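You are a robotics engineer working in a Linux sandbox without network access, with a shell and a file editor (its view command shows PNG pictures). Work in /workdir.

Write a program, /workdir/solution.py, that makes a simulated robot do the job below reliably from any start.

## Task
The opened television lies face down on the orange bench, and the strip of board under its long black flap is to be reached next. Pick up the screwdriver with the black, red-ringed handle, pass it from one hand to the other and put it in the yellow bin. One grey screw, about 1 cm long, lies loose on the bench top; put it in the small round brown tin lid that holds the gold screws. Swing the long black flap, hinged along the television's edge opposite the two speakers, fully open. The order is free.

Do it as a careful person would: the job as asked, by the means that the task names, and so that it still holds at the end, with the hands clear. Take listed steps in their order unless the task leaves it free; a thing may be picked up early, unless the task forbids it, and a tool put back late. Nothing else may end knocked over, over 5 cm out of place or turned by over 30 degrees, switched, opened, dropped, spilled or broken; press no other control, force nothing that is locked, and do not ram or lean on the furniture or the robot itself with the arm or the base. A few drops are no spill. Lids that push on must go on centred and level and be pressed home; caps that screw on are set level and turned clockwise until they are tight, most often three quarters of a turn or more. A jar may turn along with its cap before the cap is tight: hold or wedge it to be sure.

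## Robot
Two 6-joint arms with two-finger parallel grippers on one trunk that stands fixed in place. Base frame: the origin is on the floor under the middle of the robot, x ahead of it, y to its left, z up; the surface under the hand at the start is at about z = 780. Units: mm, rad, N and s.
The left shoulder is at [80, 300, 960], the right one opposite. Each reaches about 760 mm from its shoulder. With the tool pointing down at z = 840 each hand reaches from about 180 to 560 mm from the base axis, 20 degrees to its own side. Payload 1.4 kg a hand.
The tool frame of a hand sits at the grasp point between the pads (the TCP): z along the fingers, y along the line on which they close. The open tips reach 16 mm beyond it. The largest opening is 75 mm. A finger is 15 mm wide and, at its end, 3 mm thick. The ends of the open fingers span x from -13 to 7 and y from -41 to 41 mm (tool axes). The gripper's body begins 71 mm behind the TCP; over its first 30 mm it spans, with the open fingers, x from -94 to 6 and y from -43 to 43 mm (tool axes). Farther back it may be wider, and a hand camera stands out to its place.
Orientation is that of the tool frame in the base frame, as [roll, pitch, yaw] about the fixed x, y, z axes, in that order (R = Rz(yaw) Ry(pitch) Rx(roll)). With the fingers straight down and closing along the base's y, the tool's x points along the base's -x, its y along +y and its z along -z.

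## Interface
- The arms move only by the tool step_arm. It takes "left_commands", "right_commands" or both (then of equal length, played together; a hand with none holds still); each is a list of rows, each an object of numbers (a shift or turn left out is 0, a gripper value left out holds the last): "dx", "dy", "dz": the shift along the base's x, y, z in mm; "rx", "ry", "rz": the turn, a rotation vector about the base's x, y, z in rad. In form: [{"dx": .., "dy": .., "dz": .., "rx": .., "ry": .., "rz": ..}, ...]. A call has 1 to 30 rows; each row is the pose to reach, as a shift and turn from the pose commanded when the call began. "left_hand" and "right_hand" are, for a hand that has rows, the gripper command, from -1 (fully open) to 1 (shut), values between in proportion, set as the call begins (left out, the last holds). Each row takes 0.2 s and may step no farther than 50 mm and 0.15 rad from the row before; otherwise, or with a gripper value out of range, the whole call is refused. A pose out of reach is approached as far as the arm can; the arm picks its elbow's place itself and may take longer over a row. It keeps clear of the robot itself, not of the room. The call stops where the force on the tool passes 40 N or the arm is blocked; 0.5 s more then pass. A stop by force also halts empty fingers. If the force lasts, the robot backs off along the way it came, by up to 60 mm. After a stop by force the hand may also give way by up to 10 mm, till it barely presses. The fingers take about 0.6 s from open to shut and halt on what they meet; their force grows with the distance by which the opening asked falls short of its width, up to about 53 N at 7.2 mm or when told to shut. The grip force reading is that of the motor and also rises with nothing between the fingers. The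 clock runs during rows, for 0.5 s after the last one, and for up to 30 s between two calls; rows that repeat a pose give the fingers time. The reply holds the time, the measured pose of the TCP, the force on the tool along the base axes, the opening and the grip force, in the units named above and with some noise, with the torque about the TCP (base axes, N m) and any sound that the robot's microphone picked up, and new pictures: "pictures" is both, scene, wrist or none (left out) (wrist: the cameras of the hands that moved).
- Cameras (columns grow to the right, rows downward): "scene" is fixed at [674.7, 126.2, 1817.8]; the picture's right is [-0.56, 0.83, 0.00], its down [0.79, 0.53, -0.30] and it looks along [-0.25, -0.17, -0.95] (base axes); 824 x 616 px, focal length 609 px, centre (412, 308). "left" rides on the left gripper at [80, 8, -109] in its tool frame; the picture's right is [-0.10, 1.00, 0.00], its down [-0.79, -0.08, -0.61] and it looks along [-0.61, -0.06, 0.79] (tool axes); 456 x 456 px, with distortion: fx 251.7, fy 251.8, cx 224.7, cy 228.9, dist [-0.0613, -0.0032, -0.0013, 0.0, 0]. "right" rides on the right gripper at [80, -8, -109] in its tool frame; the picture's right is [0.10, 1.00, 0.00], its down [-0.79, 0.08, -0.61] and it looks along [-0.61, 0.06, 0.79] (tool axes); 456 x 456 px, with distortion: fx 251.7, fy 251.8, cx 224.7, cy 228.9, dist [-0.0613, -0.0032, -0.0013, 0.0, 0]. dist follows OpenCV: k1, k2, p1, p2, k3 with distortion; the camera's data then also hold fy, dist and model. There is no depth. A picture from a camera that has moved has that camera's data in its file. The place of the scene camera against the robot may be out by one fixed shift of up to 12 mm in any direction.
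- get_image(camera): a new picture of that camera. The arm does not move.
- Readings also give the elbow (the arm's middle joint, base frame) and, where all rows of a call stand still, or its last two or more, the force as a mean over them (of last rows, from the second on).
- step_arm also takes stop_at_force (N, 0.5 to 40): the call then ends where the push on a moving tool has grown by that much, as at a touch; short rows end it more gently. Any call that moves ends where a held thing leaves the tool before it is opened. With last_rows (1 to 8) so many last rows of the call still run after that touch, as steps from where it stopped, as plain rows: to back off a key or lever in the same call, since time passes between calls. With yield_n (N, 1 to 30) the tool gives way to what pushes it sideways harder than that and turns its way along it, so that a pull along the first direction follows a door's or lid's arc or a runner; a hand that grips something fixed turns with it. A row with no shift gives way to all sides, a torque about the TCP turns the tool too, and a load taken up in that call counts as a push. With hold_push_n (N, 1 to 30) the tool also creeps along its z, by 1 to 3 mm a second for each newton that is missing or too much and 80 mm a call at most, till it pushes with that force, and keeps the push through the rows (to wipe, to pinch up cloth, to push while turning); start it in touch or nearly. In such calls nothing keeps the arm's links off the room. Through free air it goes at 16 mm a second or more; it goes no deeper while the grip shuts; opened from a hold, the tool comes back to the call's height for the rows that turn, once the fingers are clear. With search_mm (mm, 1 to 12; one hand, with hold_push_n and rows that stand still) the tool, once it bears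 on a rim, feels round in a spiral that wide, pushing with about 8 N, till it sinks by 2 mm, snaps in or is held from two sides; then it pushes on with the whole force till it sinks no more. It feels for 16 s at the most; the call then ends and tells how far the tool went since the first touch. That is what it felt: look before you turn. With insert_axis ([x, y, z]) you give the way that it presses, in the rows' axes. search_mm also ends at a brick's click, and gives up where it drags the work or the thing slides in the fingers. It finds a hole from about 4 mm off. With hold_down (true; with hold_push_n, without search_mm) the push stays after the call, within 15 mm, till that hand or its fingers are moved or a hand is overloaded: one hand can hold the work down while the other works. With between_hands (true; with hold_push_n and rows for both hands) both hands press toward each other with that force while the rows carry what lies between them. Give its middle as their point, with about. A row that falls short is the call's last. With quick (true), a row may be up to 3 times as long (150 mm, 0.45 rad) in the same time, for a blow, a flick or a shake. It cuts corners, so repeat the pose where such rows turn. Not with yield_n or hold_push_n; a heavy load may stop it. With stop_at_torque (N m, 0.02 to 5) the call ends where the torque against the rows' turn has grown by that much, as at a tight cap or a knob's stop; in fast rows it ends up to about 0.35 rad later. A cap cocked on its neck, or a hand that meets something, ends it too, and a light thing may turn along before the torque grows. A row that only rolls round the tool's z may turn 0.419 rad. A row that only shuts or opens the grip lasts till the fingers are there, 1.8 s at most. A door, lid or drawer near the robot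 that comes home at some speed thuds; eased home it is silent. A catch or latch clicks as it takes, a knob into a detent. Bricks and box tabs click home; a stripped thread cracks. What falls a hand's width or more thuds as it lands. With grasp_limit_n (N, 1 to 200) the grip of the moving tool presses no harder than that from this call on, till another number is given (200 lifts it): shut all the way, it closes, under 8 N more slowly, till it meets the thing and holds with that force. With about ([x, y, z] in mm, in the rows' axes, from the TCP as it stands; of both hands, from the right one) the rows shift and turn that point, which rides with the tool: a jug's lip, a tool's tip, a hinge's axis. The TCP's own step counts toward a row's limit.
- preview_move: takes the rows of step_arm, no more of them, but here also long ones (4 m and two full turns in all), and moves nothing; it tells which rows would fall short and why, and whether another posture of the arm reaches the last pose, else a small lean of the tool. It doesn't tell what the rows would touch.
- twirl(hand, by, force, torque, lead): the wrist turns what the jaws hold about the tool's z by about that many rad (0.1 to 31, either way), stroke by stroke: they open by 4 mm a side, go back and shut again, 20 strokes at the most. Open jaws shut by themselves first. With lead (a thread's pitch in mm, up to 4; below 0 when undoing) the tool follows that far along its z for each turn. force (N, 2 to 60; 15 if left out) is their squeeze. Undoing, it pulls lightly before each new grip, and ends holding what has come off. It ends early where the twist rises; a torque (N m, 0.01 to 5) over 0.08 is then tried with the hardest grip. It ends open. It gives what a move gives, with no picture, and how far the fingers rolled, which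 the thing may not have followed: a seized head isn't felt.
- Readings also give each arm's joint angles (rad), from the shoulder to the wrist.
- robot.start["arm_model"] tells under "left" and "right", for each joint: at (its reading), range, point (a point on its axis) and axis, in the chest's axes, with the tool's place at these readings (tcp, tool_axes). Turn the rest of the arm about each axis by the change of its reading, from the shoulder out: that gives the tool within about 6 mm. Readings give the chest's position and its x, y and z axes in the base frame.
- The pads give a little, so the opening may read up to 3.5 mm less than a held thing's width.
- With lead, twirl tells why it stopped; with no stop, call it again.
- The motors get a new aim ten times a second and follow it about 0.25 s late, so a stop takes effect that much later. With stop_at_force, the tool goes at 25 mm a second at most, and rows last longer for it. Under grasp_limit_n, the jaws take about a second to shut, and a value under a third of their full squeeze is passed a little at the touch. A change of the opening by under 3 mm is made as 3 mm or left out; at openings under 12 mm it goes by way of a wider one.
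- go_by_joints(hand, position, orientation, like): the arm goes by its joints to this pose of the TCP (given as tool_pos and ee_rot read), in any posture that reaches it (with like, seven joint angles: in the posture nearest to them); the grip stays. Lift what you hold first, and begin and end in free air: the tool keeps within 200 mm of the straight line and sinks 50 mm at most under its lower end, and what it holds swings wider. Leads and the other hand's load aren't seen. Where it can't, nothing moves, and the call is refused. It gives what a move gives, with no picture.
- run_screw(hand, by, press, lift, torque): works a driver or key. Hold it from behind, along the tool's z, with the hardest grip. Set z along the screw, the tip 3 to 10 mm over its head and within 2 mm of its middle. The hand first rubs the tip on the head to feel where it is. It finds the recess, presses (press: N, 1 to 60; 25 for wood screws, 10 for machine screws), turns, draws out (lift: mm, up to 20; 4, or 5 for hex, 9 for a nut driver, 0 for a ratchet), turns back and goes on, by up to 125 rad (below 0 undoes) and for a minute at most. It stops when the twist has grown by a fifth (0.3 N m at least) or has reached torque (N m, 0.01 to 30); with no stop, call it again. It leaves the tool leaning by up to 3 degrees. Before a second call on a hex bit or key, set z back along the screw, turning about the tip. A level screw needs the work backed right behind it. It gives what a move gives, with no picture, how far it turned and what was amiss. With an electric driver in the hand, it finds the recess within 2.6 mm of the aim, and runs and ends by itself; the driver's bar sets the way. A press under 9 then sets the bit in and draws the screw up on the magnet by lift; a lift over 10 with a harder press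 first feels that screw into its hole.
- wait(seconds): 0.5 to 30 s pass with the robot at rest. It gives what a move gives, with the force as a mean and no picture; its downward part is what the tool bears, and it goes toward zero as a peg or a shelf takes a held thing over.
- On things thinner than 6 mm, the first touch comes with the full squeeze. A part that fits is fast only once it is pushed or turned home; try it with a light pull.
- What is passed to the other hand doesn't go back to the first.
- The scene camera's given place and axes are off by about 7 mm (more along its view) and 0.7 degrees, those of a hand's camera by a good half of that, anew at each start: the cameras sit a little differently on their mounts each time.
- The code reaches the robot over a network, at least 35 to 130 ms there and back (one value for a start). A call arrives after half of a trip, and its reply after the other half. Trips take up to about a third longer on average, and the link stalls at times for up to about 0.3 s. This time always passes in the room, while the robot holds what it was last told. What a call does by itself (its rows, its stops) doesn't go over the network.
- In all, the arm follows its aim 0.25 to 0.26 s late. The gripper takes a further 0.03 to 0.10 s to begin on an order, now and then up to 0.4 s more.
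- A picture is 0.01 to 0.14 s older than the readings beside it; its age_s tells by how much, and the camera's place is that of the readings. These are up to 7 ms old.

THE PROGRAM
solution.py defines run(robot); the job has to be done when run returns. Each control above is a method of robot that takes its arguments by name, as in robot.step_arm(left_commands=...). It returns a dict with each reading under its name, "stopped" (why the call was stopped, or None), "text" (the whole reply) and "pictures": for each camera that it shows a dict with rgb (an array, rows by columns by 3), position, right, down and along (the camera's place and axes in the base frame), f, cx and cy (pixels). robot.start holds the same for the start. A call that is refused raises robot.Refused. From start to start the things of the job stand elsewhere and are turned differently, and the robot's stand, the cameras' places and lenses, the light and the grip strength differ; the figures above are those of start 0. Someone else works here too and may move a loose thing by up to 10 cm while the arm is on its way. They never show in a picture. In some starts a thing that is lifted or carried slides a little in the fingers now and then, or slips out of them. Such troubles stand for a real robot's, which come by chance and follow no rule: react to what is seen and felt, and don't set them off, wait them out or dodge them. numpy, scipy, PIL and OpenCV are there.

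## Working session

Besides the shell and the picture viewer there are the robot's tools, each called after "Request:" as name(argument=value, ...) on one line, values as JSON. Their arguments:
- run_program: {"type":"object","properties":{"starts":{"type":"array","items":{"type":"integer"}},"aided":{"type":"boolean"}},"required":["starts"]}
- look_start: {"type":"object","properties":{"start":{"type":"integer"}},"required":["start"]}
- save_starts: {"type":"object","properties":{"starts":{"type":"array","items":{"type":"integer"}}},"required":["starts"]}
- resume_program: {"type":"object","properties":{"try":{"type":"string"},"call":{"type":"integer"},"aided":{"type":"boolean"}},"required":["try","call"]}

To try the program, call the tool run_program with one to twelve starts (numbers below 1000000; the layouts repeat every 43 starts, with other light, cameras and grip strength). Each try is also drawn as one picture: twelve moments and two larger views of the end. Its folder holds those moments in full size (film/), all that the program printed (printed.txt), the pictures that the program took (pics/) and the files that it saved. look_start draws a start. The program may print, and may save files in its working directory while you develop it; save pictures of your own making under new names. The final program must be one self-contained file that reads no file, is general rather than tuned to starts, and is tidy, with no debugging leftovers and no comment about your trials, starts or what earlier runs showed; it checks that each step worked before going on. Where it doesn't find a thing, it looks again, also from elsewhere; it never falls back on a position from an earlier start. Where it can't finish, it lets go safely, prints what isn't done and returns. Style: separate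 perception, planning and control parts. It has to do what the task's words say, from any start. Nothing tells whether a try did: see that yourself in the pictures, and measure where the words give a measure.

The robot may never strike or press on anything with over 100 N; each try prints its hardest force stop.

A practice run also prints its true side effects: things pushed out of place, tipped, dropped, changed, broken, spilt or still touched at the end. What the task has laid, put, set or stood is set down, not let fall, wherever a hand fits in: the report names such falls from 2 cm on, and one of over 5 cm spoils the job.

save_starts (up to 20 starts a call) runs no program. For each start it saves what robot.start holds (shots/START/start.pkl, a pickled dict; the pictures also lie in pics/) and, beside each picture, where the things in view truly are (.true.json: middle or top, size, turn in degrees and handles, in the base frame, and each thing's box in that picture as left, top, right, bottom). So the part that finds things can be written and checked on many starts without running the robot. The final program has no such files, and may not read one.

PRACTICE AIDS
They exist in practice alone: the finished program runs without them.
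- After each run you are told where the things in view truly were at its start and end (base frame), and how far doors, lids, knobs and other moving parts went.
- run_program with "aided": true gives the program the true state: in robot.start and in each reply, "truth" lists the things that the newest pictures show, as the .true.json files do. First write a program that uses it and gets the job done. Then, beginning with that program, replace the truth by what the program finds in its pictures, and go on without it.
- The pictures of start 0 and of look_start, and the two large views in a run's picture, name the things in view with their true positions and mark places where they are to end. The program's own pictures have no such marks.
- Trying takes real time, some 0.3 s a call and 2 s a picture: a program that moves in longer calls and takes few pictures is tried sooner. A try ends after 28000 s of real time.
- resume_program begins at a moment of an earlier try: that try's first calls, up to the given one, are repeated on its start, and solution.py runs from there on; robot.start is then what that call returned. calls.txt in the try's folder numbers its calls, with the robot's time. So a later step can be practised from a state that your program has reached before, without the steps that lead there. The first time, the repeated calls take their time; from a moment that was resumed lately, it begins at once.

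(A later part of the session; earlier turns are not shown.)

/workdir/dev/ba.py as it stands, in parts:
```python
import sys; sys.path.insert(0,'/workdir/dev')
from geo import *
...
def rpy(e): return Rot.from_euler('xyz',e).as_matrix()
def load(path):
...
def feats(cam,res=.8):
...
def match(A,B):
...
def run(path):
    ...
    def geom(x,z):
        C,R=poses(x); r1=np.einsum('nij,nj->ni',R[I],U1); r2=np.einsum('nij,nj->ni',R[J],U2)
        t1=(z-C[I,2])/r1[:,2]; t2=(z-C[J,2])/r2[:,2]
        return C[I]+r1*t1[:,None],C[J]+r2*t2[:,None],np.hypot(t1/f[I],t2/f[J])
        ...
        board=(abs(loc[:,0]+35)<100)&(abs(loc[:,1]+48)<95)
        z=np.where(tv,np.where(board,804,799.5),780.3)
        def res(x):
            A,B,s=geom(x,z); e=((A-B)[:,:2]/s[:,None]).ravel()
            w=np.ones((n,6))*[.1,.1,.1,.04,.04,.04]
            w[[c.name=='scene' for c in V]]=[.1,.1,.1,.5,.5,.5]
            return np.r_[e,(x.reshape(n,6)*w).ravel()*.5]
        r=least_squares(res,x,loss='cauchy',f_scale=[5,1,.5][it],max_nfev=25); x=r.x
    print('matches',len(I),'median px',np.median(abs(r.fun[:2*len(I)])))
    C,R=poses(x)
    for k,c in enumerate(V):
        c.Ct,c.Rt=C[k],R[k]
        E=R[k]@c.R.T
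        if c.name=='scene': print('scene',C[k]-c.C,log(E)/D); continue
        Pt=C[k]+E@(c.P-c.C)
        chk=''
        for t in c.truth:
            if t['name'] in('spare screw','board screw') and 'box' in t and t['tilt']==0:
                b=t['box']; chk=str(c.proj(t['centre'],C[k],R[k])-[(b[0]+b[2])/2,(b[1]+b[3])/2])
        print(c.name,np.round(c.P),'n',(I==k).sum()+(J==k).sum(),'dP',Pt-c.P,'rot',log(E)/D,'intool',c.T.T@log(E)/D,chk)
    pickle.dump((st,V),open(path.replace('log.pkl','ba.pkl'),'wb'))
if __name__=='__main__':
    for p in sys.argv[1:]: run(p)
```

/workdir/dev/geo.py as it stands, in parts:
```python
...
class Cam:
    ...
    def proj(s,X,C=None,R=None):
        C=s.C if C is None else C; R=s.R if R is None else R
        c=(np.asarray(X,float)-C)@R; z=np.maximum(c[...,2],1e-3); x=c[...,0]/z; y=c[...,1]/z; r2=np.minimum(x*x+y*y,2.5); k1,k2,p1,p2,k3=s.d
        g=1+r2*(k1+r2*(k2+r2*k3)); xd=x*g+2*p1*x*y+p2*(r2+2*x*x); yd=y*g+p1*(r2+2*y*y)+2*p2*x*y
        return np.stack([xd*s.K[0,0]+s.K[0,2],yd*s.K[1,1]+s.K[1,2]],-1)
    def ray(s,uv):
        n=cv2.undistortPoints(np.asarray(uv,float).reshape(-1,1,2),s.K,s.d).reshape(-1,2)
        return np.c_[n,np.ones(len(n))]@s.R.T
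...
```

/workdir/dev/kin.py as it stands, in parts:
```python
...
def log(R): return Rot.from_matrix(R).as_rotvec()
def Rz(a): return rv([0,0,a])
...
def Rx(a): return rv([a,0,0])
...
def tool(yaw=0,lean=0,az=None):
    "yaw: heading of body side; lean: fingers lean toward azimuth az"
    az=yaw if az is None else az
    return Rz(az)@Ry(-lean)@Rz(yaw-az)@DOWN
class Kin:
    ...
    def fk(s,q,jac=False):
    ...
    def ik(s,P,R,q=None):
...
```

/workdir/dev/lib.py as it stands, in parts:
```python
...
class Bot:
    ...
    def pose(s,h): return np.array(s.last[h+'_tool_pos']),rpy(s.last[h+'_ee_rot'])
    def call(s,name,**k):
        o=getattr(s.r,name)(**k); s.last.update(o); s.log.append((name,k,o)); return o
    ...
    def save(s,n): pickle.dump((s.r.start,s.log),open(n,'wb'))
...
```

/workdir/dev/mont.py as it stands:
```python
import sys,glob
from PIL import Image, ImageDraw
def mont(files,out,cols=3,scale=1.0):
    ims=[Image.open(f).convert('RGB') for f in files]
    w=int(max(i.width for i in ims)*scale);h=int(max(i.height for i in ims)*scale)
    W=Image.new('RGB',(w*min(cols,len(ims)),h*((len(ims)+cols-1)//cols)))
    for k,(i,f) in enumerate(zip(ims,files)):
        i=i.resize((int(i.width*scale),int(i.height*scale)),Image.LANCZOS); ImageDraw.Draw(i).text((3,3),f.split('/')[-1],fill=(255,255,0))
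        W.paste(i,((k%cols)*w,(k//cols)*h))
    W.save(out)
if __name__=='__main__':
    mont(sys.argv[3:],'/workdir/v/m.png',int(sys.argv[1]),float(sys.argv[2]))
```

```bash
cd /workdir; cat > dev/ba2.py <<'E'
import sys,os; sys.path.insert(0,'/workdir/dev')
from ba import *
def getm(path):
    cp=path.replace('log.pkl','m.pkl')
    if os.path.exists(cp): return pickle.load(open(cp,'rb'))
    st,V=load(path); F=[feats(c) for c in V]
    I,J,U1,U2=[],[],[],[]
    for a in range(len(V)):
        for b in range(a+1,len(V)):
            M=match(F[a],F[b])
            if len(M)>40: M=[M[k] for k in np.random.choice(len(M),40,replace=False)]
            for i,j in M: I.append(a);J.append(b);U1.append(V[a].ray(F[a][1][i])[0]@V[a].R);U2.append(V[b].ray(F[b][1][j])[0]@V[b].R)
    r=(st,V,*map(np.array,(I,J,U1,U2))); pickle.dump(r,open(cp,'wb')); return r
def run(path,free):
    st,V,I,J,U1,U2=getm(path); n=len(V)
    off=np.array([t for t in st['truth'] if t['name'].startswith('black')][0]['centre'])-[437,36,807]
    K={h:Kin(st,h) for h in('left','right')}
    C0=np.array([c.C for c in V]); R0=np.array([c.R for c in V]); f=np.array([c.K[0,0] for c in V])
    # linear model: twist of camera (dC, dw) = G @ params
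    NP=2*15+6+3+6*n; G=np.zeros((n,6,NP)); sig=np.zeros(NP); an=[]
    for k,c in enumerate(V):
        if c.name=='scene': G[k,:,30:36]=np.eye(6); continue
        o=0 if c.name=='left' else 15
        p,r,Jm,pt=K[c.name].fk(c.q,True); c.fkerr=np.r_[p-c.P,log(r@c.T.T)/D]
        Jc=np.vstack([np.cross(Jm[3:].T,c.C-pt).T,Jm[3:]])
        G[k,:,o:o+6]=Jc; G[k,:3,o+6:o+9]=c.T; G[k,3:,o+9:o+12]=c.T
        com=p+r@[-44,0,-120]
        for m,j in enumerate([1,2,3]):
            tq=np.dot(Jm[3:,j],np.cross(com-pt[j],[0,0,-1.]))/300
            G[k,:,o+12+m]=Jc[:,j]*tq
        G[k,:,39+6*k:45+6*k]=Jc
        for t in c.truth:
            if t['name'] in('spare screw','board screw') and 'box' in t:
                b=t['box']; an.append((k,np.array(t['centre']),np.array([(b[0]+b[2])/2,(b[1]+b[3])/2])))
    sig[:30]=np.tile([.05]*6+[3]*3+[.007]*3+[.03]*3,2); sig[30:36]=[10,10,12,.01,.01,.01]; sig[36:39]=3; sig[39:]=free
    def poses(x):
        t=G@(x*sig); return C0+t[:,:3],Rot.from_rotvec(t[:,3:]).as_matrix()@R0
    def geom(x,z):
        C,R=poses(x); r1=np.einsum('nij,nj->ni',R[I],U1); r2=np.einsum('nij,nj->ni',R[J],U2)
        t1=(z-C[I,2])/r1[:,2]; t2=(z-C[J,2])/r2[:,2]
        return C[I]+r1*t1[:,None],C[J]+r2*t2[:,None],np.hypot(t1/f[I],t2/f[J])
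    x=np.zeros(NP)
    for it in range(3):
        A,B,s=geom(x,785); m=(A+B)/2-off
        loc=(m-[490,253,0])@Rz(5.5*D); tv=(abs(loc[:,0])<168)&(abs(loc[:,1])<272)
        board=(abs(loc[:,0]+35)<100)&(abs(loc[:,1]+48)<95); cloth=(m[:,0]>470)&~tv
        def res(x):
            d=x[36:39]*3
            z=np.where(tv,np.where(board,804+d[0],799.5+d[1]),np.where(cloth,781+d[2],780))
            A,B,s=geom(x,z); e=((A-B)[:,:2]/s[:,None]).ravel(); C,R=poses(x)
            return np.r_[e,np.ravel([V[k].proj(X,C[k],R[k])-u for k,X,u in an])]
        for gn in range(5):
            e=res(x); Jm=np.array([(res(x+1e-4*v)-e)/1e-4 for v in np.eye(NP)]).T
            w=1/(1+(e/[5,1,.5][it])**2)*2
            x=x-np.linalg.solve(Jm.T@(Jm*w[:,None])+np.eye(NP),Jm.T@(w*e)+x)
    e=res(x); print('median px',np.median(abs(e[:2*len(I)])),'anchors',np.median(abs(e[2*len(I):])),len(an))
    p=x*sig
    for o in (0,15): print('joints deg',p[o:o+6]/D,'mount',p[o+6:o+9],p[o+9:o+12]/D,'sag',p[o+12:o+15]/D)
    print('scene',p[30:33],p[33:36]/D,'z',p[36:39])
    C,R=poses(x)
    if free>1e-3:
      for k,c in enumerate(V):
        if c.name=='scene': continue
        o=0 if c.name=='left' else 15
        E=R[k]@c.R.T; Pt=C[k]-c.T@p[o+6:o+9]+E@(c.P-c.C)
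        print(c.name,np.round(c.P),'dP',Pt-c.P,'rot',log(E)/D,'resid',p[39+6*k:45+6*k]/D)
    print('fkerr',np.abs([c.fkerr for c in V if c.name!='scene']).max(0))
if __name__=='__main__':
    for p in sys.argv[1:]:
        run(p,1e-5); run(p,.006)
E
time python3 dev/ba2.py runs/005_start1/log.pkl runs/005_start6/log.pkl
```

```text
median px 0.6356584065519852 anchors nan 0
joints deg [ 0.28 -1.48 -3.98 -0.4   2.65 -0.92] mount [ -0.92  -0.35 -13.74] [-0.13 -0.13 -0.17] sag [  2.07   3.16 -16.1 ]
joints deg [ 0.03 -0.08 -1.35 -2.88 -2.17 -4.27] mount [-2.12 -2.64 -7.82] [-0.77 -0.02  0.2 ] sag [ 0.68  1.14 -4.05]
scene [-2.34 10.46 12.63] [ 0.04 -0.27 -0.29] z [ 3.25 -2.67 -0.74]
fkerr [0.43 0.59 0.71 0.1  0.15 0.11]
median px 0.2180242389046945 anchors nan 0
joints deg [-0.84 -0.47  1.29 -2.16  1.95 -0.75] mount [ 1.18 -7.2  -1.97] [-0.39 -0.16  0.29] sag [-0.37  0.69  0.56]
joints deg [ 0.17  0.31 -0.55 -2.66 -2.23 -4.62] mount [-2.6  -1.15 -0.63] [-0.31  0.04 -0.04] sag [-0.23  0.01 -0.16]
scene [ 3.02 15.42 10.14] [-0.07  0.03  0.37] z [1.72 3.72 0.7 ]
right [ 398. -400.  952.] dP [14.92  1.73  2.53] rot [ 1.37 -4.08  4.94] resid [ 0.01 -0.17 -0.07 -0.13 -0.35  0.14]
right [ 481. -424.  931.] dP [14.55  1.61  3.07] rot [ 1.12 -3.78  5.09] resid [-0.09  0.03 -0.11 -0.04 -0.43  0.1 ]
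right [ 500. -326.  930.] dP [13.35  4.78  3.3 ] rot [ 1.71 -3.44  5.28] resid [-0.02 -0.04 -0.03 -0.04 -0.26 -0.03]
right [ 501. -242.  929.] dP [11.77  7.34  2.9 ] rot [ 2.07 -2.92  5.23] resid [ 0.1  -0.04  0.03  0.03  0.04  0.07]
right [ 490. -148.  931.] dP [9.91 8.94 1.77] rot [ 2.47 -2.32  5.35] resid [ 0.06  0.13  0.02  0.06  0.1  -0.11]
right [480. -59. 925.] dP [11.29 11.19  7.14] rot [ 3.57 -3.01  5.28] resid [-0.07 -0.32 -0.41 -0.43  0.12 -0.18]
right [428. -47. 918.] dP [ 6.33  9.66 -1.63] rot [ 3.32 -0.89  4.85] resid [0.01 0.2  0.28 0.13 0.23 0.03]
right [ 406. -132.  917.] dP [ 8.95  9.85 -0.97] rot [ 3.46 -1.57  4.83] resid [0.1  0.16 0.01 0.06 0.21 0.06]
right [ 414. -214.  927.] dP [11.87  7.73  0.77] rot [ 3.1  -2.46  4.82] resid [-0.01  0.08 -0.2   0.12  0.01  0.06]
right [ 577. -202.  926.] dP [9.59 8.77 5.31] rot [ 0.83 -2.93  5.73] resid [ 0.2  -0.02  0.21  0.15  0.03 -0.08]
right [ 425. -133.  892.] dP [8.   8.09 2.73] rot [ 3.33 -2.33  4.79] resid [-0.21 -0.05  0.13  0.    0.07 -0.17]
right [ 419. -128.  899.] dP [10.32 11.13 -1.26] rot [ 3.34 -1.22  4.66] resid [-0.08  0.04  0.13  0.05  0.21  0.05]
left [496. 251. 936.] dP [ 5.28 14.29  0.69] rot [ 2.41 -1.93  0.1 ] resid [-0.17 -0.02 -0.29  0.03  0.14 -0.11]
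left [548. 159. 938.] dP [ 9.93 11.    3.59] rot [ 2.02 -2.59  0.32] resid [ 0.1  -0.05 -0.22 -0.28  0.09 -0.07]
left [538. 151. 918.] dP [ 8.64 13.35  0.82] rot [ 2.09 -1.97  0.44] resid [-0.15  0.02  0.15 -0.04  0.06 -0.02]
left [535. 142. 921.] dP [ 8.21 12.66  1.74] rot [ 2.12 -2.06  0.29] resid [-0.04 -0.12  0.18  0.02  0.11 -0.11]
left [535. 136. 925.] dP [ 8.97 12.4   1.82] rot [ 2.07 -2.11  0.31] resid [-0.05 -0.06  0.09 -0.    0.08 -0.1 ]
left [525. 113. 906.] dP [ 8.77 12.12 -1.45] rot [ 2.2  -1.69  0.16] resid [-0.01  0.26  0.16  0.09  0.13 -0.12]
left [530. 112. 912.] dP [10.6  11.28  1.93] rot [ 1.92 -2.4   0.3 ] resid [-0.01  0.04 -0.13 -0.14  0.12 -0.04]
left [646. 241. 884.] dP [ 3.81 12.41  3.53] rot [ 2.29 -1.37  0.96] resid [ 0.19 -0.08  0.12  0.07 -0.09  0.12]
left [658. 241. 834.] dP [ 2.68 12.82  3.14] rot [ 1.74 -1.27  1.09] resid [ 0.02  0.04 -0.05  0.13 -0.63  0.26]
left [613. 348. 898.] dP [ 1.11 13.74  2.71] rot [ 2.59 -1.02  0.98] resid [ 0.09 -0.04  0.01  0.09  0.01  0.19]
fkerr [0.43 0.59 0.71 0.1  0.15 0.11]
median px 0.5184612162240776 anchors nan 0
joints deg [ 0.16 -5.49  5.02  0.91 -0.27  1.3 ] mount [-5.26  3.6   9.12] [ 0.6  -0.17  0.27] sag [ 2.44 -2.66  2.9 ]
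joints deg [-0.85 -2.24  7.33  1.79 -1.71  1.79] mount [-0.71  6.18  0.9 ] [ 0.13 -0.2   0.33] sag [ 1.11 -6.69 10.09]
scene [ -1.85  16.94 -11.04] [-0.46  0.41  0.37] z [ 0.26 -0.63 -1.15]
fkerr [0.54 0.59 0.57 0.09 0.11 0.1 ]
median px 0.20336779742299121 anchors nan 0
joints deg [-0.25  0.28 -0.24  1.65 -0.7   0.3 ] mount [-3.83  1.14  2.1 ] [ 0.34 -0.23 -0.06] sag [ 0.3  -0.59  0.89]
joints deg [-1.02  0.12  0.37  1.81 -1.3   2.29] mount [ 0.05  3.74 -0.21] [-0.16 -0.14 -0.1 ] sag [-0.02  0.1   1.09]
scene [-1.15  9.17 -3.7 ] [-0.07 -0.03  0.06] z [1.97 2.26 0.4 ]
right [ 399. -400.  957.] dP [-9.09  3.23 -1.14] rot [ 2.82  1.44 -3.22] resid [-0.18 -0.09  0.02 -0.05 -0.62  0.05]
right [ 481. -420.  930.] dP [-9.78  2.36 -2.19] rot [ 2.82  1.57 -2.98] resid [-0.01 -0.07  0.04 -0.01 -0.43  0.15]
right [ 499. -328.  931.] dP [-9.76 -0.18 -1.79] rot [ 2.37  2.15 -2.97] resid [-0.04  0.04 -0.2   0.16 -0.4   0.07]
right [ 499. -242.  929.] dP [-9.97 -2.79 -1.22] rot [ 1.55  2.51 -2.99] resid [ 0.03 -0.12 -0.08  0.15 -0.02  0.1 ]
right [ 492. -148.  933.] dP [-8.78 -5.47 -2.19] rot [ 0.87  2.81 -2.82] resid [ 0.01 -0.03 -0.01  0.08  0.05 -0.1 ]
right [479. -61. 927.] dP [-7.85 -7.98 -2.86] rot [ 0.02  3.05 -2.85] resid [ 0.04 -0.02  0.16  0.19  0.28 -0.08]
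right [428. -37. 908.] dP [-4.77 -7.85 -2.73] rot [-0.49  2.4  -3.22] resid [-0.02  0.22  0.01 -0.23  0.52  0.01]
right [ 404. -132.  926.] dP [-7.74 -3.94 -0.79] rot [ 0.03  2.38 -3.05] resid [ 0.21  0.06  0.01 -0.15  0.28 -0.01]
right [ 409. -220.  922.] dP [-8.8  -1.66 -0.57] rot [ 0.82  2.38 -3.13] resid [ 0.16  0.08 -0.17 -0.02  0.13  0.08]
right [ 579. -200.  927.] dP [-9.97 -3.82 -4.96] rot [ 1.97  2.92 -2.08] resid [ 0.08 -0.1   0.06  0.02 -0.25 -0.08]
right [ 422. -133.  890.] dP [-5.43 -6.36 -1.31] rot [ 0.18  2.37 -3.3 ] resid [-0.17  0.07  0.03 -0.07  0.29 -0.09]
right [ 420. -128.  900.] dP [-9.   -8.75 -1.73] rot [-0.07  2.74 -3.31] resid [-0.13 -0.06  0.11 -0.06  0.15 -0.07]
left [448. 300. 936.] dP [-3.51 -1.29  0.38] rot [-1.13  1.3   0.65] resid [-0.01 -0.03 -0.09  0.04 -0.04  0.13]
left [501. 202. 928.] dP [-4.51  0.59 -1.42] rot [-0.81  1.62  0.37] resid [-0.08 -0.13  0.16 -0.04 -0.06 -0.03]
left [451. 100. 931.] dP [-4.1   2.05 -1.68] rot [-0.07  1.7   0.59] resid [-0.03 -0.01  0.12 -0.04  0.23  0.03]
left [456.  54. 908.] dP [-1.88  3.7  -2.15] rot [-0.02  1.29  0.7 ] resid [-0.24  0.05 -0.01 -0.26  0.28 -0.12]
left [442.  40. 890.] dP [-3.05  3.18 -2.24] rot [0.23 1.49 0.5 ] resid [-0.1   0.17 -0.08  0.06  0.15 -0.25]
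left [450.  38. 852.] dP [-3.69  3.14 -2.5 ] rot [0.2  1.54 0.52] resid [-0.07  0.05  0.18 -0.04  0.12 -0.16]
left [521. 152. 898.] dP [-5.12 -0.6  -2.68] rot [-0.39  1.81  0.21] resid [ 0.23  0.12 -0.15  0.14  0.2   0.05]
left [600. 289. 888.] dP [-4.5  -2.67 -3.17] rot [-1.36  1.52 -0.35] resid [ 0.12 -0.11 -0.05  0.16 -0.42 -0.04]
left [612. 290. 855.] dP [-3.64 -1.12 -3.95] rot [-1.31  1.39 -0.04] resid [-0.01 -0.08 -0.03 -0.03 -0.25  0.19]
left [556. 401. 886.] dP [-3.53 -3.72 -2.73] rot [-1.66  1.15  0.1 ] resid [ 0.17 -0.02 -0.05  0.03 -0.23  0.21]
fkerr [0.54 0.59 0.57 0.09 0.11 0.1 ]
numpy/_core/fromnumeric.py:3860: RuntimeWarning: Mean of empty slice.
  return _methods._mean(a, axis=axis, dtype=dtype,
numpy/_core/_methods.py:144: RuntimeWarning: invalid value encountered in scalar divide
  ret = ret.dtype.type(ret / rcount)

real	1m7.173s
user	1m35.326s
sys	0m9.381s
```

```bash
cd /workdir; cat >> dev/lib.py <<'E'
def jgo(b,h,P,R,grip=None,**k):
    K=Kin(b.r.start,h); q0=np.array(b.last[h+'_joint angles'])[K.idx]; q,e,m=K.ik(np.array(P,float),R,q0)
    if e>1: print('ik fail',P,e)
    n=int(np.ceil(abs(q-q0).max()/.06))+1
    path=[K.fk(q0+(q-q0)*(i+1)/n) for i in range(n)]; path+=path[-1:]*2
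    p0,r0=K.fk(q0)
    while path:
        rows=[dict(zip(['dx','dy','dz','rx','ry','rz'],map(float,np.r_[p-p0,log(r@r0.T)]))) for p,r in path[:22]]
        p0,r0=path[:22][-1]; path=path[22:]
        a={h+'_commands':rows}
        if grip is not None: a[h+'_hand']=grip
        o=b.call('step_arm',**a,**(k if not path else {}))
        for kk in o:
            if 'reach' in kk: print(kk,o[kk])
    p,r=b.pose(h); print(h,np.array(P,float),'err',p-P,log(r@R.T)/D,o['stopped'])
    return o
E
cat > solution.py <<'E'
import sys,os; sys.path.insert(0,'/workdir/dev')
from lib import *
def run(robot):
    b=Bot(robot)
    R=tool(-10*D,90*D); P=[600,210,1400]
    jgo(b,'left',P,R,pictures='scene')
    jgo(b,'left',P,R,grip=.8,pictures='scene')
    jgo(b,'left',P,R@Rz(90*D),pictures='scene')
    jgo(b,'left',P,R@Rz(90*D),grip=-1,pictures='scene')
    # look at the left fingers from the right camera
    jgo(b,'left',[450,20,1000],tool(0,0)@Rx(-60*D))
    jgo(b,'right',[430,-40,1020],tool(0,0)@Rx(30*D),pictures='both')
    jgo(b,'right',[430,-80,1020],tool(0,0)@Rx(30*D))
    jgo(b,'left',[400,300,950],tool(0,0))
    c=np.array([478,-306,0.])
    for d,yaw,lean in [([0,0,930],0,5),([0,60,930],40,0),([0,-60,930],-50,0),([40,0,930],21,15)]:
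        jgo(b,'right',c+d,tool(yaw*D,lean*D),pictures='wrist')
    jgo(b,'right',[260,-470,990],tool(-40*D,0),pictures='scene')
    sd=np.array([487,86,807.])
    jgo(b,'left',sd+[10,6,45],tool(30*D,5*D),pictures='wrist')
    jgo(b,'left',sd+[10,6,45],tool(-60*D,5*D),pictures='wrist')
    b.save('log.pkl')
E
```

```text
(no output)
```

Request:
run_program(starts=[21])

```text
start 21: the program ran to its end; ended at 67 s after 22 calls; force stops 0; side effects: none; picture: runs/006_start21/film.png
truly, at the start (base frame, mm): black cross-head screwdriver middle [487.0, 86.0, 807.0], turned -150.0 degrees; salvage bin middle [478.0, -306.0, 817.0], turned 21.0 degrees; spare screw middle [531.0, -48.0, 784.0], turned 35.0 degrees; tin lid middle [613.0, -219.0, 784.0], turned 95.0 degrees; source board cover middle [688.0, 311.0, 808.0], turned to -0.0 degrees (shut 0.0, open 130.0); tape on the bracket middle [400.0, 292.0, 801.0], its own corners [[388.0, 331.0, 801.0], [395.0, 251.0, 801.0], [413.0, 253.0, 801.0], [405.0, 333.0, 801.0]], 100% lying open; right speaker lead middle [427.0, 282.0, 803.0]; board screw middle [437.0, 288.0, 804.0], turned -85.0 degrees; speaker lead plug middle [446.0, 335.0, 808.0], turned 170.0 degrees; key and sensor board middle [369.0, 286.0, 795.0], turned -85.0 degrees; left speaker lead middle [414.0, 362.0, 806.0]; key lead middle [438.0, 346.0, 802.0]; key lead plug middle [484.0, 339.0, 808.0], turned 169.0 degrees; left speaker middle [377.0, 404.0, 813.0], turned -85.0 degrees; board screw middle [445.0, 203.0, 804.0], turned -85.0 degrees; backlight lead plug middle [505.0, 341.0, 808.0], turned 170.0 degrees
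truly, at the end (base frame, mm): black cross-head screwdriver middle [487.0, 86.0, 807.0], turned -150.0 degrees; salvage bin middle [478.0, -306.0, 817.0], turned 21.0 degrees; tin lid middle [613.0, -219.0, 784.0], turned 95.0 degrees; source board cover middle [688.0, 311.0, 808.0], turned to -0.0 degrees (shut 0.0, open 130.0); right speaker middle [401.0, 157.0, 813.0], turned -85.0 degrees; board screw middle [566.0, 202.0, 805.0], turned -85.0 degrees; main board middle [511.0, 253.0, 812.0], turned 170.0 degrees; amber tape middle [644.0, 129.0, 800.0], its own corners [[628.0, 155.0, 800.0], [630.0, 102.0, 800.0], [660.0, 103.0, 800.0], [658.0, 156.0, 800.0]], 100% lying open; right speaker lead middle [427.0, 282.0, 803.0]; ribbon strand middle [612.0, 267.0, 802.0]; tape on the ribbon middle [620.0, 264.0, 801.0], its own corners [[641.0, 297.0, 799.0], [588.0, 243.0, 799.0], [599.0, 231.0, 799.0], [651.0, 286.0, 800.0]], 100% lying open; ribbon strand middle [613.0, 271.0, 802.0]; television bezel middle [533.0, 302.0, 789.0], turned -85.0 degrees; ribbon strand middle [614.0, 275.0, 802.0]; opened television middle [540.0, 303.0, 801.0], turned -85.0 degrees; ribbon strand middle [616.0, 279.0, 802.0]
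truly, parts that move: source board cover turns from 0 (shut) to 130 (open) degrees: -0 at the start, -0 to -0 on the way, -0 at the end
ik fail [600, 210, 1400] 42.14628764295375
left [ 600.  210. 1400.] err [-19.9   5.3 -38.8] [-0.3  -0.97  0.09] None
ik fail [600, 210, 1400] 43.582793215413346
left [ 600.  210. 1400.] err [-24.1   3.3 -34.1] [-0.37 -1.78 -0.14] None
ik fail [600, 210, 1400] 9.679043090316076
left [ 600.  210. 1400.] err [ -4.8   3.2 -12. ] [-0.17 -0.31 -0.07] None
ik fail [600, 210, 1400] 9.695918484614218
left [ 600.  210. 1400.] err [ -5.6   0.4 -10.7] [ 0.21 -0.43 -0.36] None
ik fail [450, 20, 1000] 251.30614847564766
left hand out of reach, approached as far as the arm can row 5 (row 5: the arm can't take that pose from this posture; short by 10.0 mm and 0.052 rad)
left [ 450.   20. 1000.] err [112.6  46.4 100.9] [-40.5  -40.96 -41.38] None
ik fail [430, -40, 1020] 169.7990821024375
right hand out of reach, approached as far as the arm can row 19 (row 19: the arm would meet the other arm; short by 14.0 mm and 0.017 rad)
right hand out of reach, approached as far as the arm can row 1 (row 1: the arm would meet the other arm; short by 12.0 mm and 0.035 rad)
right [ 430.  -40. 1020.] err [ 87.  -67.5 -42.4] [ 24.73 -23.39   2.09] None
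ik fail [430, -80, 1020] 174.6341245591325
right hand out of reach, approached as far as the arm can row 1 (row 1: the arm would meet the other arm; short by 9.0 mm and 0.017 rad)
right [ 430.  -80. 1020.] err [ 87.  -27.5 -42.5] [ 24.73 -23.39   2.09] None
left [400. 300. 950.] err [ 3.1 -0.4  3.9] [ 0.89 -0.11  0.49] None
right [ 478. -306.  930.] err [-2.1  3.3 -7.9] [-1.    0.88 -0.4 ] None
right [ 478. -246.  930.] err [ 1.7 -4.   8.1] [ 0.73 -0.29 -0.26] None
right [ 478. -366.  930.] err [-1.9  3.5 -6.3] [0.46 0.52 0.98] None
right [ 518. -306.  930.] err [ 1.2 -3.2  0. ] [ 0.43  0.7  -1.09] None
right [ 260. -470.  990.] err [0.7 0.7 6.4] [-0.51 -0.77  1.29] None
left [497.  92. 852.] err [-3.8  0.4  3.8] [-0.61 -0.27 -0.23] None
left [497.  92. 852.] err [ 1.6 -0.3  2.6] [-0.17 -0.93  0.79] None
```

```bash
cd /workdir; python3 - <<'E'
import sys; sys.path.insert(0,'dev')
from ba import *
from PIL import Image
st,L=pickle.load(open('runs/006_start21/log.pkl','rb'))
last=dict(st); out=[]
for n,k,o in L:
    last.update(o)
    if 'scene' in o.get('pictures',{}) and len(out)<4:
        c=Cam(o['pictures']['scene']); P=np.array(last['left_tool_pos']); T=rpy(last['left_ee_rot'])
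        ax=0 if abs(T[2,0])<.5 else 1
        a,z=np.meshgrid(np.arange(-150,130,1/3),np.arange(-200,40,1/3))
        X=np.zeros(a.shape+(3,)); X[...,ax]=a; X[...,2]=z
        if ax==1: X[...,0]=-10
        uv=c.proj(P+X@T.T).astype(np.float32); im=cv2.remap(c.rgb,uv[...,0],uv[...,1],cv2.INTER_CUBIC)
        im=(255*(im/255.)**.6).astype(np.uint8)
        for v in range(-140,130,20):
            cv2.line(im,((v+150)*3,0),((v+150)*3,12),(0,255,0)); cv2.putText(im,str(v),((v+150)*3-10,25),0,.4,(0,255,0))
            for w in range(-200,40,20): cv2.circle(im,((v+150)*3,(w+200)*3),1,(255,0,0),-1)
        for w in range(-180,40,20): cv2.putText(im,str(w),(0,(w+200)*3+4),0,.4,(0,255,0))
        out.append(im); print(ax,T.T@(c.C-P))
Image.fromarray(np.vstack([np.hstack(out[:2]),np.hstack(out[2:])])).save('v/m.png')
E
```

```text
1 [-498.66  -56.79  -90.91]
1 [-495.14  -53.84  -80.  ]
0 [ -57.49  470.84 -112.05]
0 [ -51.87  470.03 -111.02]
```

View /workdir/v/m.png

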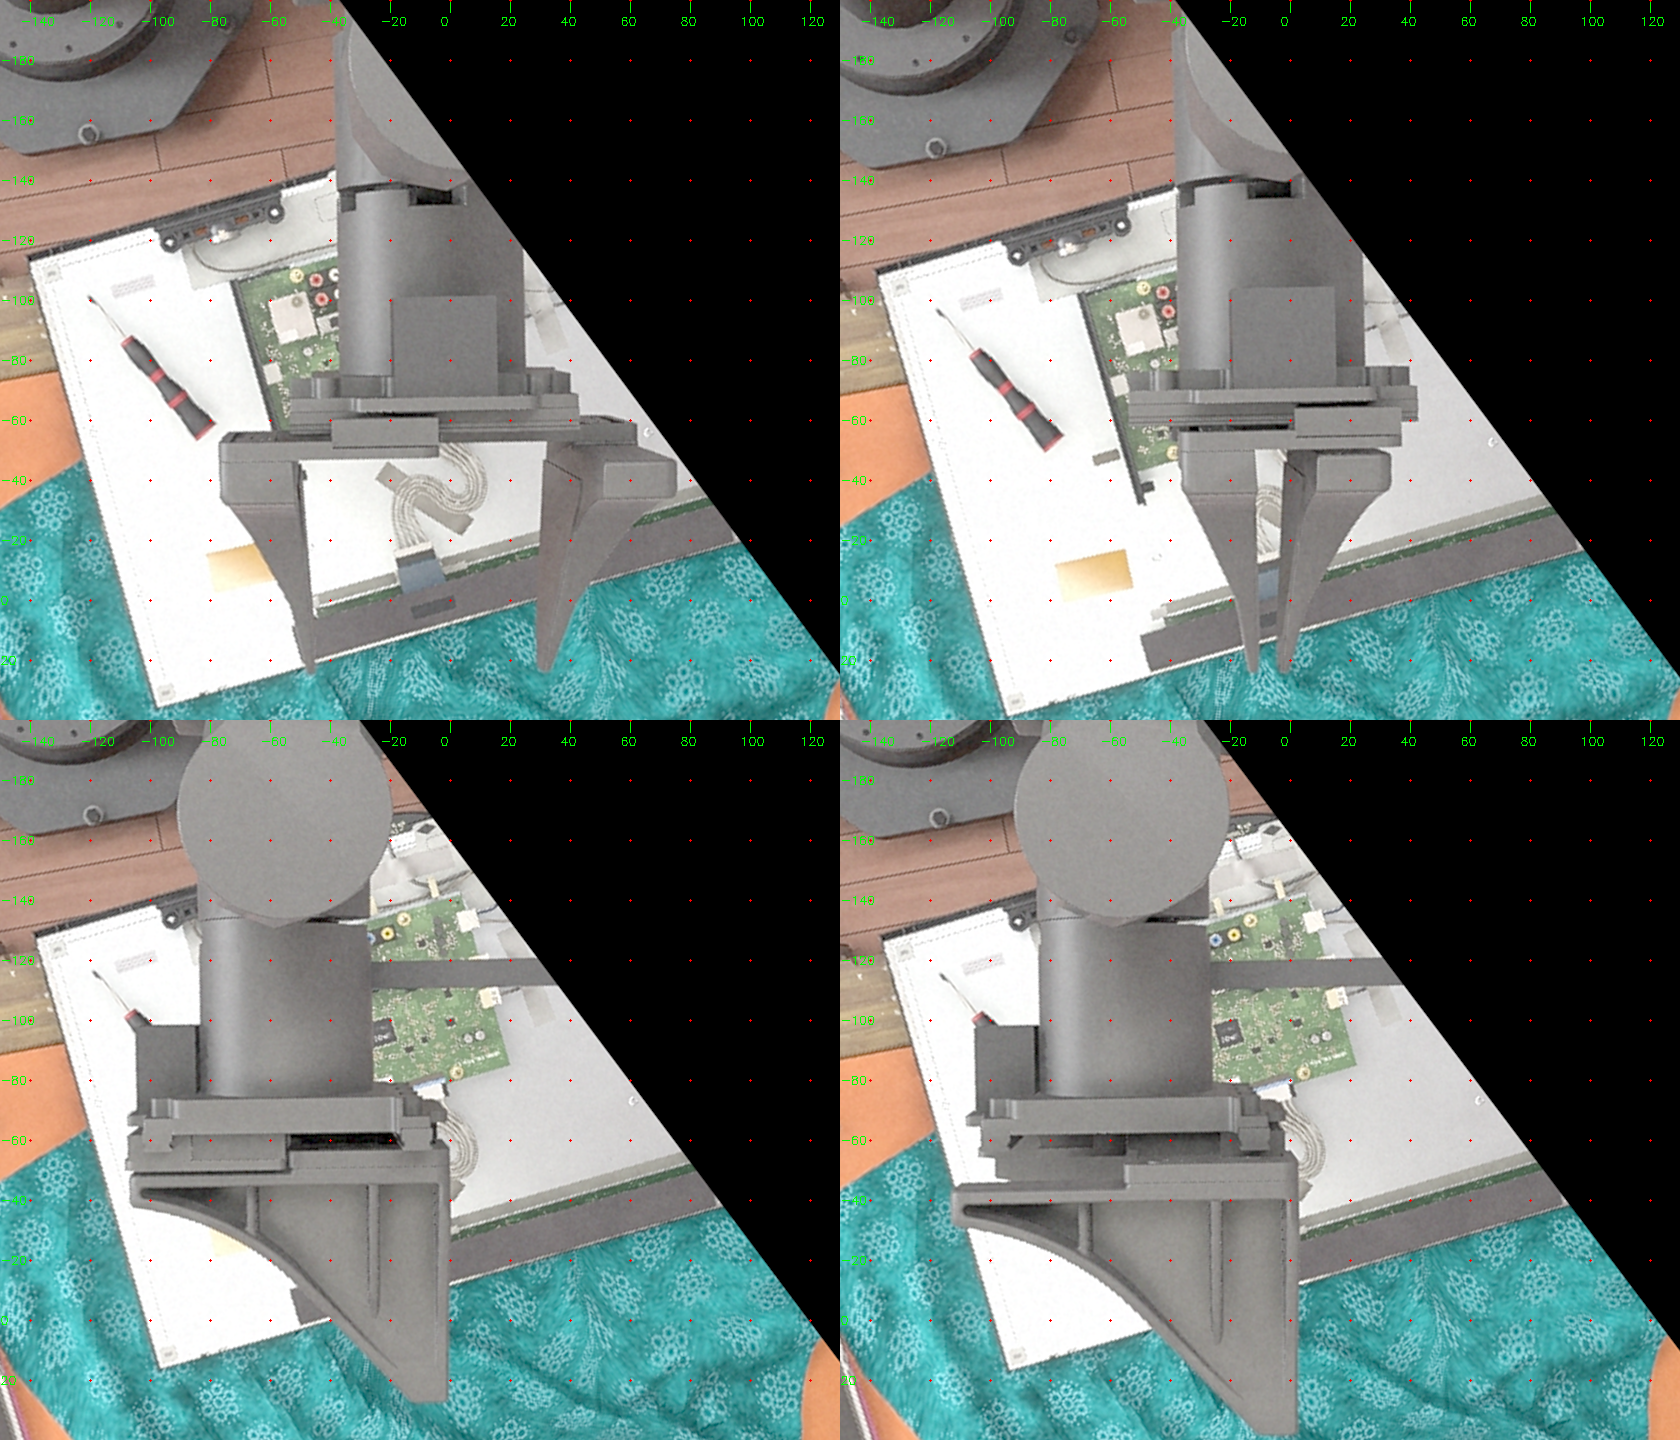

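```bash
cd /workdir; ls runs/006_start21/pics/*.png | xargs -n1 basename | tr '\n' ' '; python3 dev/mont.py 3 1.3 $(ls runs/006_start21/pics/*right.png | tail -4) $(ls runs/006_start21/pics/*left.png | tail -2)
```

```text
000_left.png 000_right.png 000_scene.png 003_scene.png 004_scene.png 007_scene.png 008_scene.png 015_right.png 015_scene.png 018_right.png 020_right.png 023_right.png 024_right.png 026_scene.png 027_left.png 030_left.png 
```

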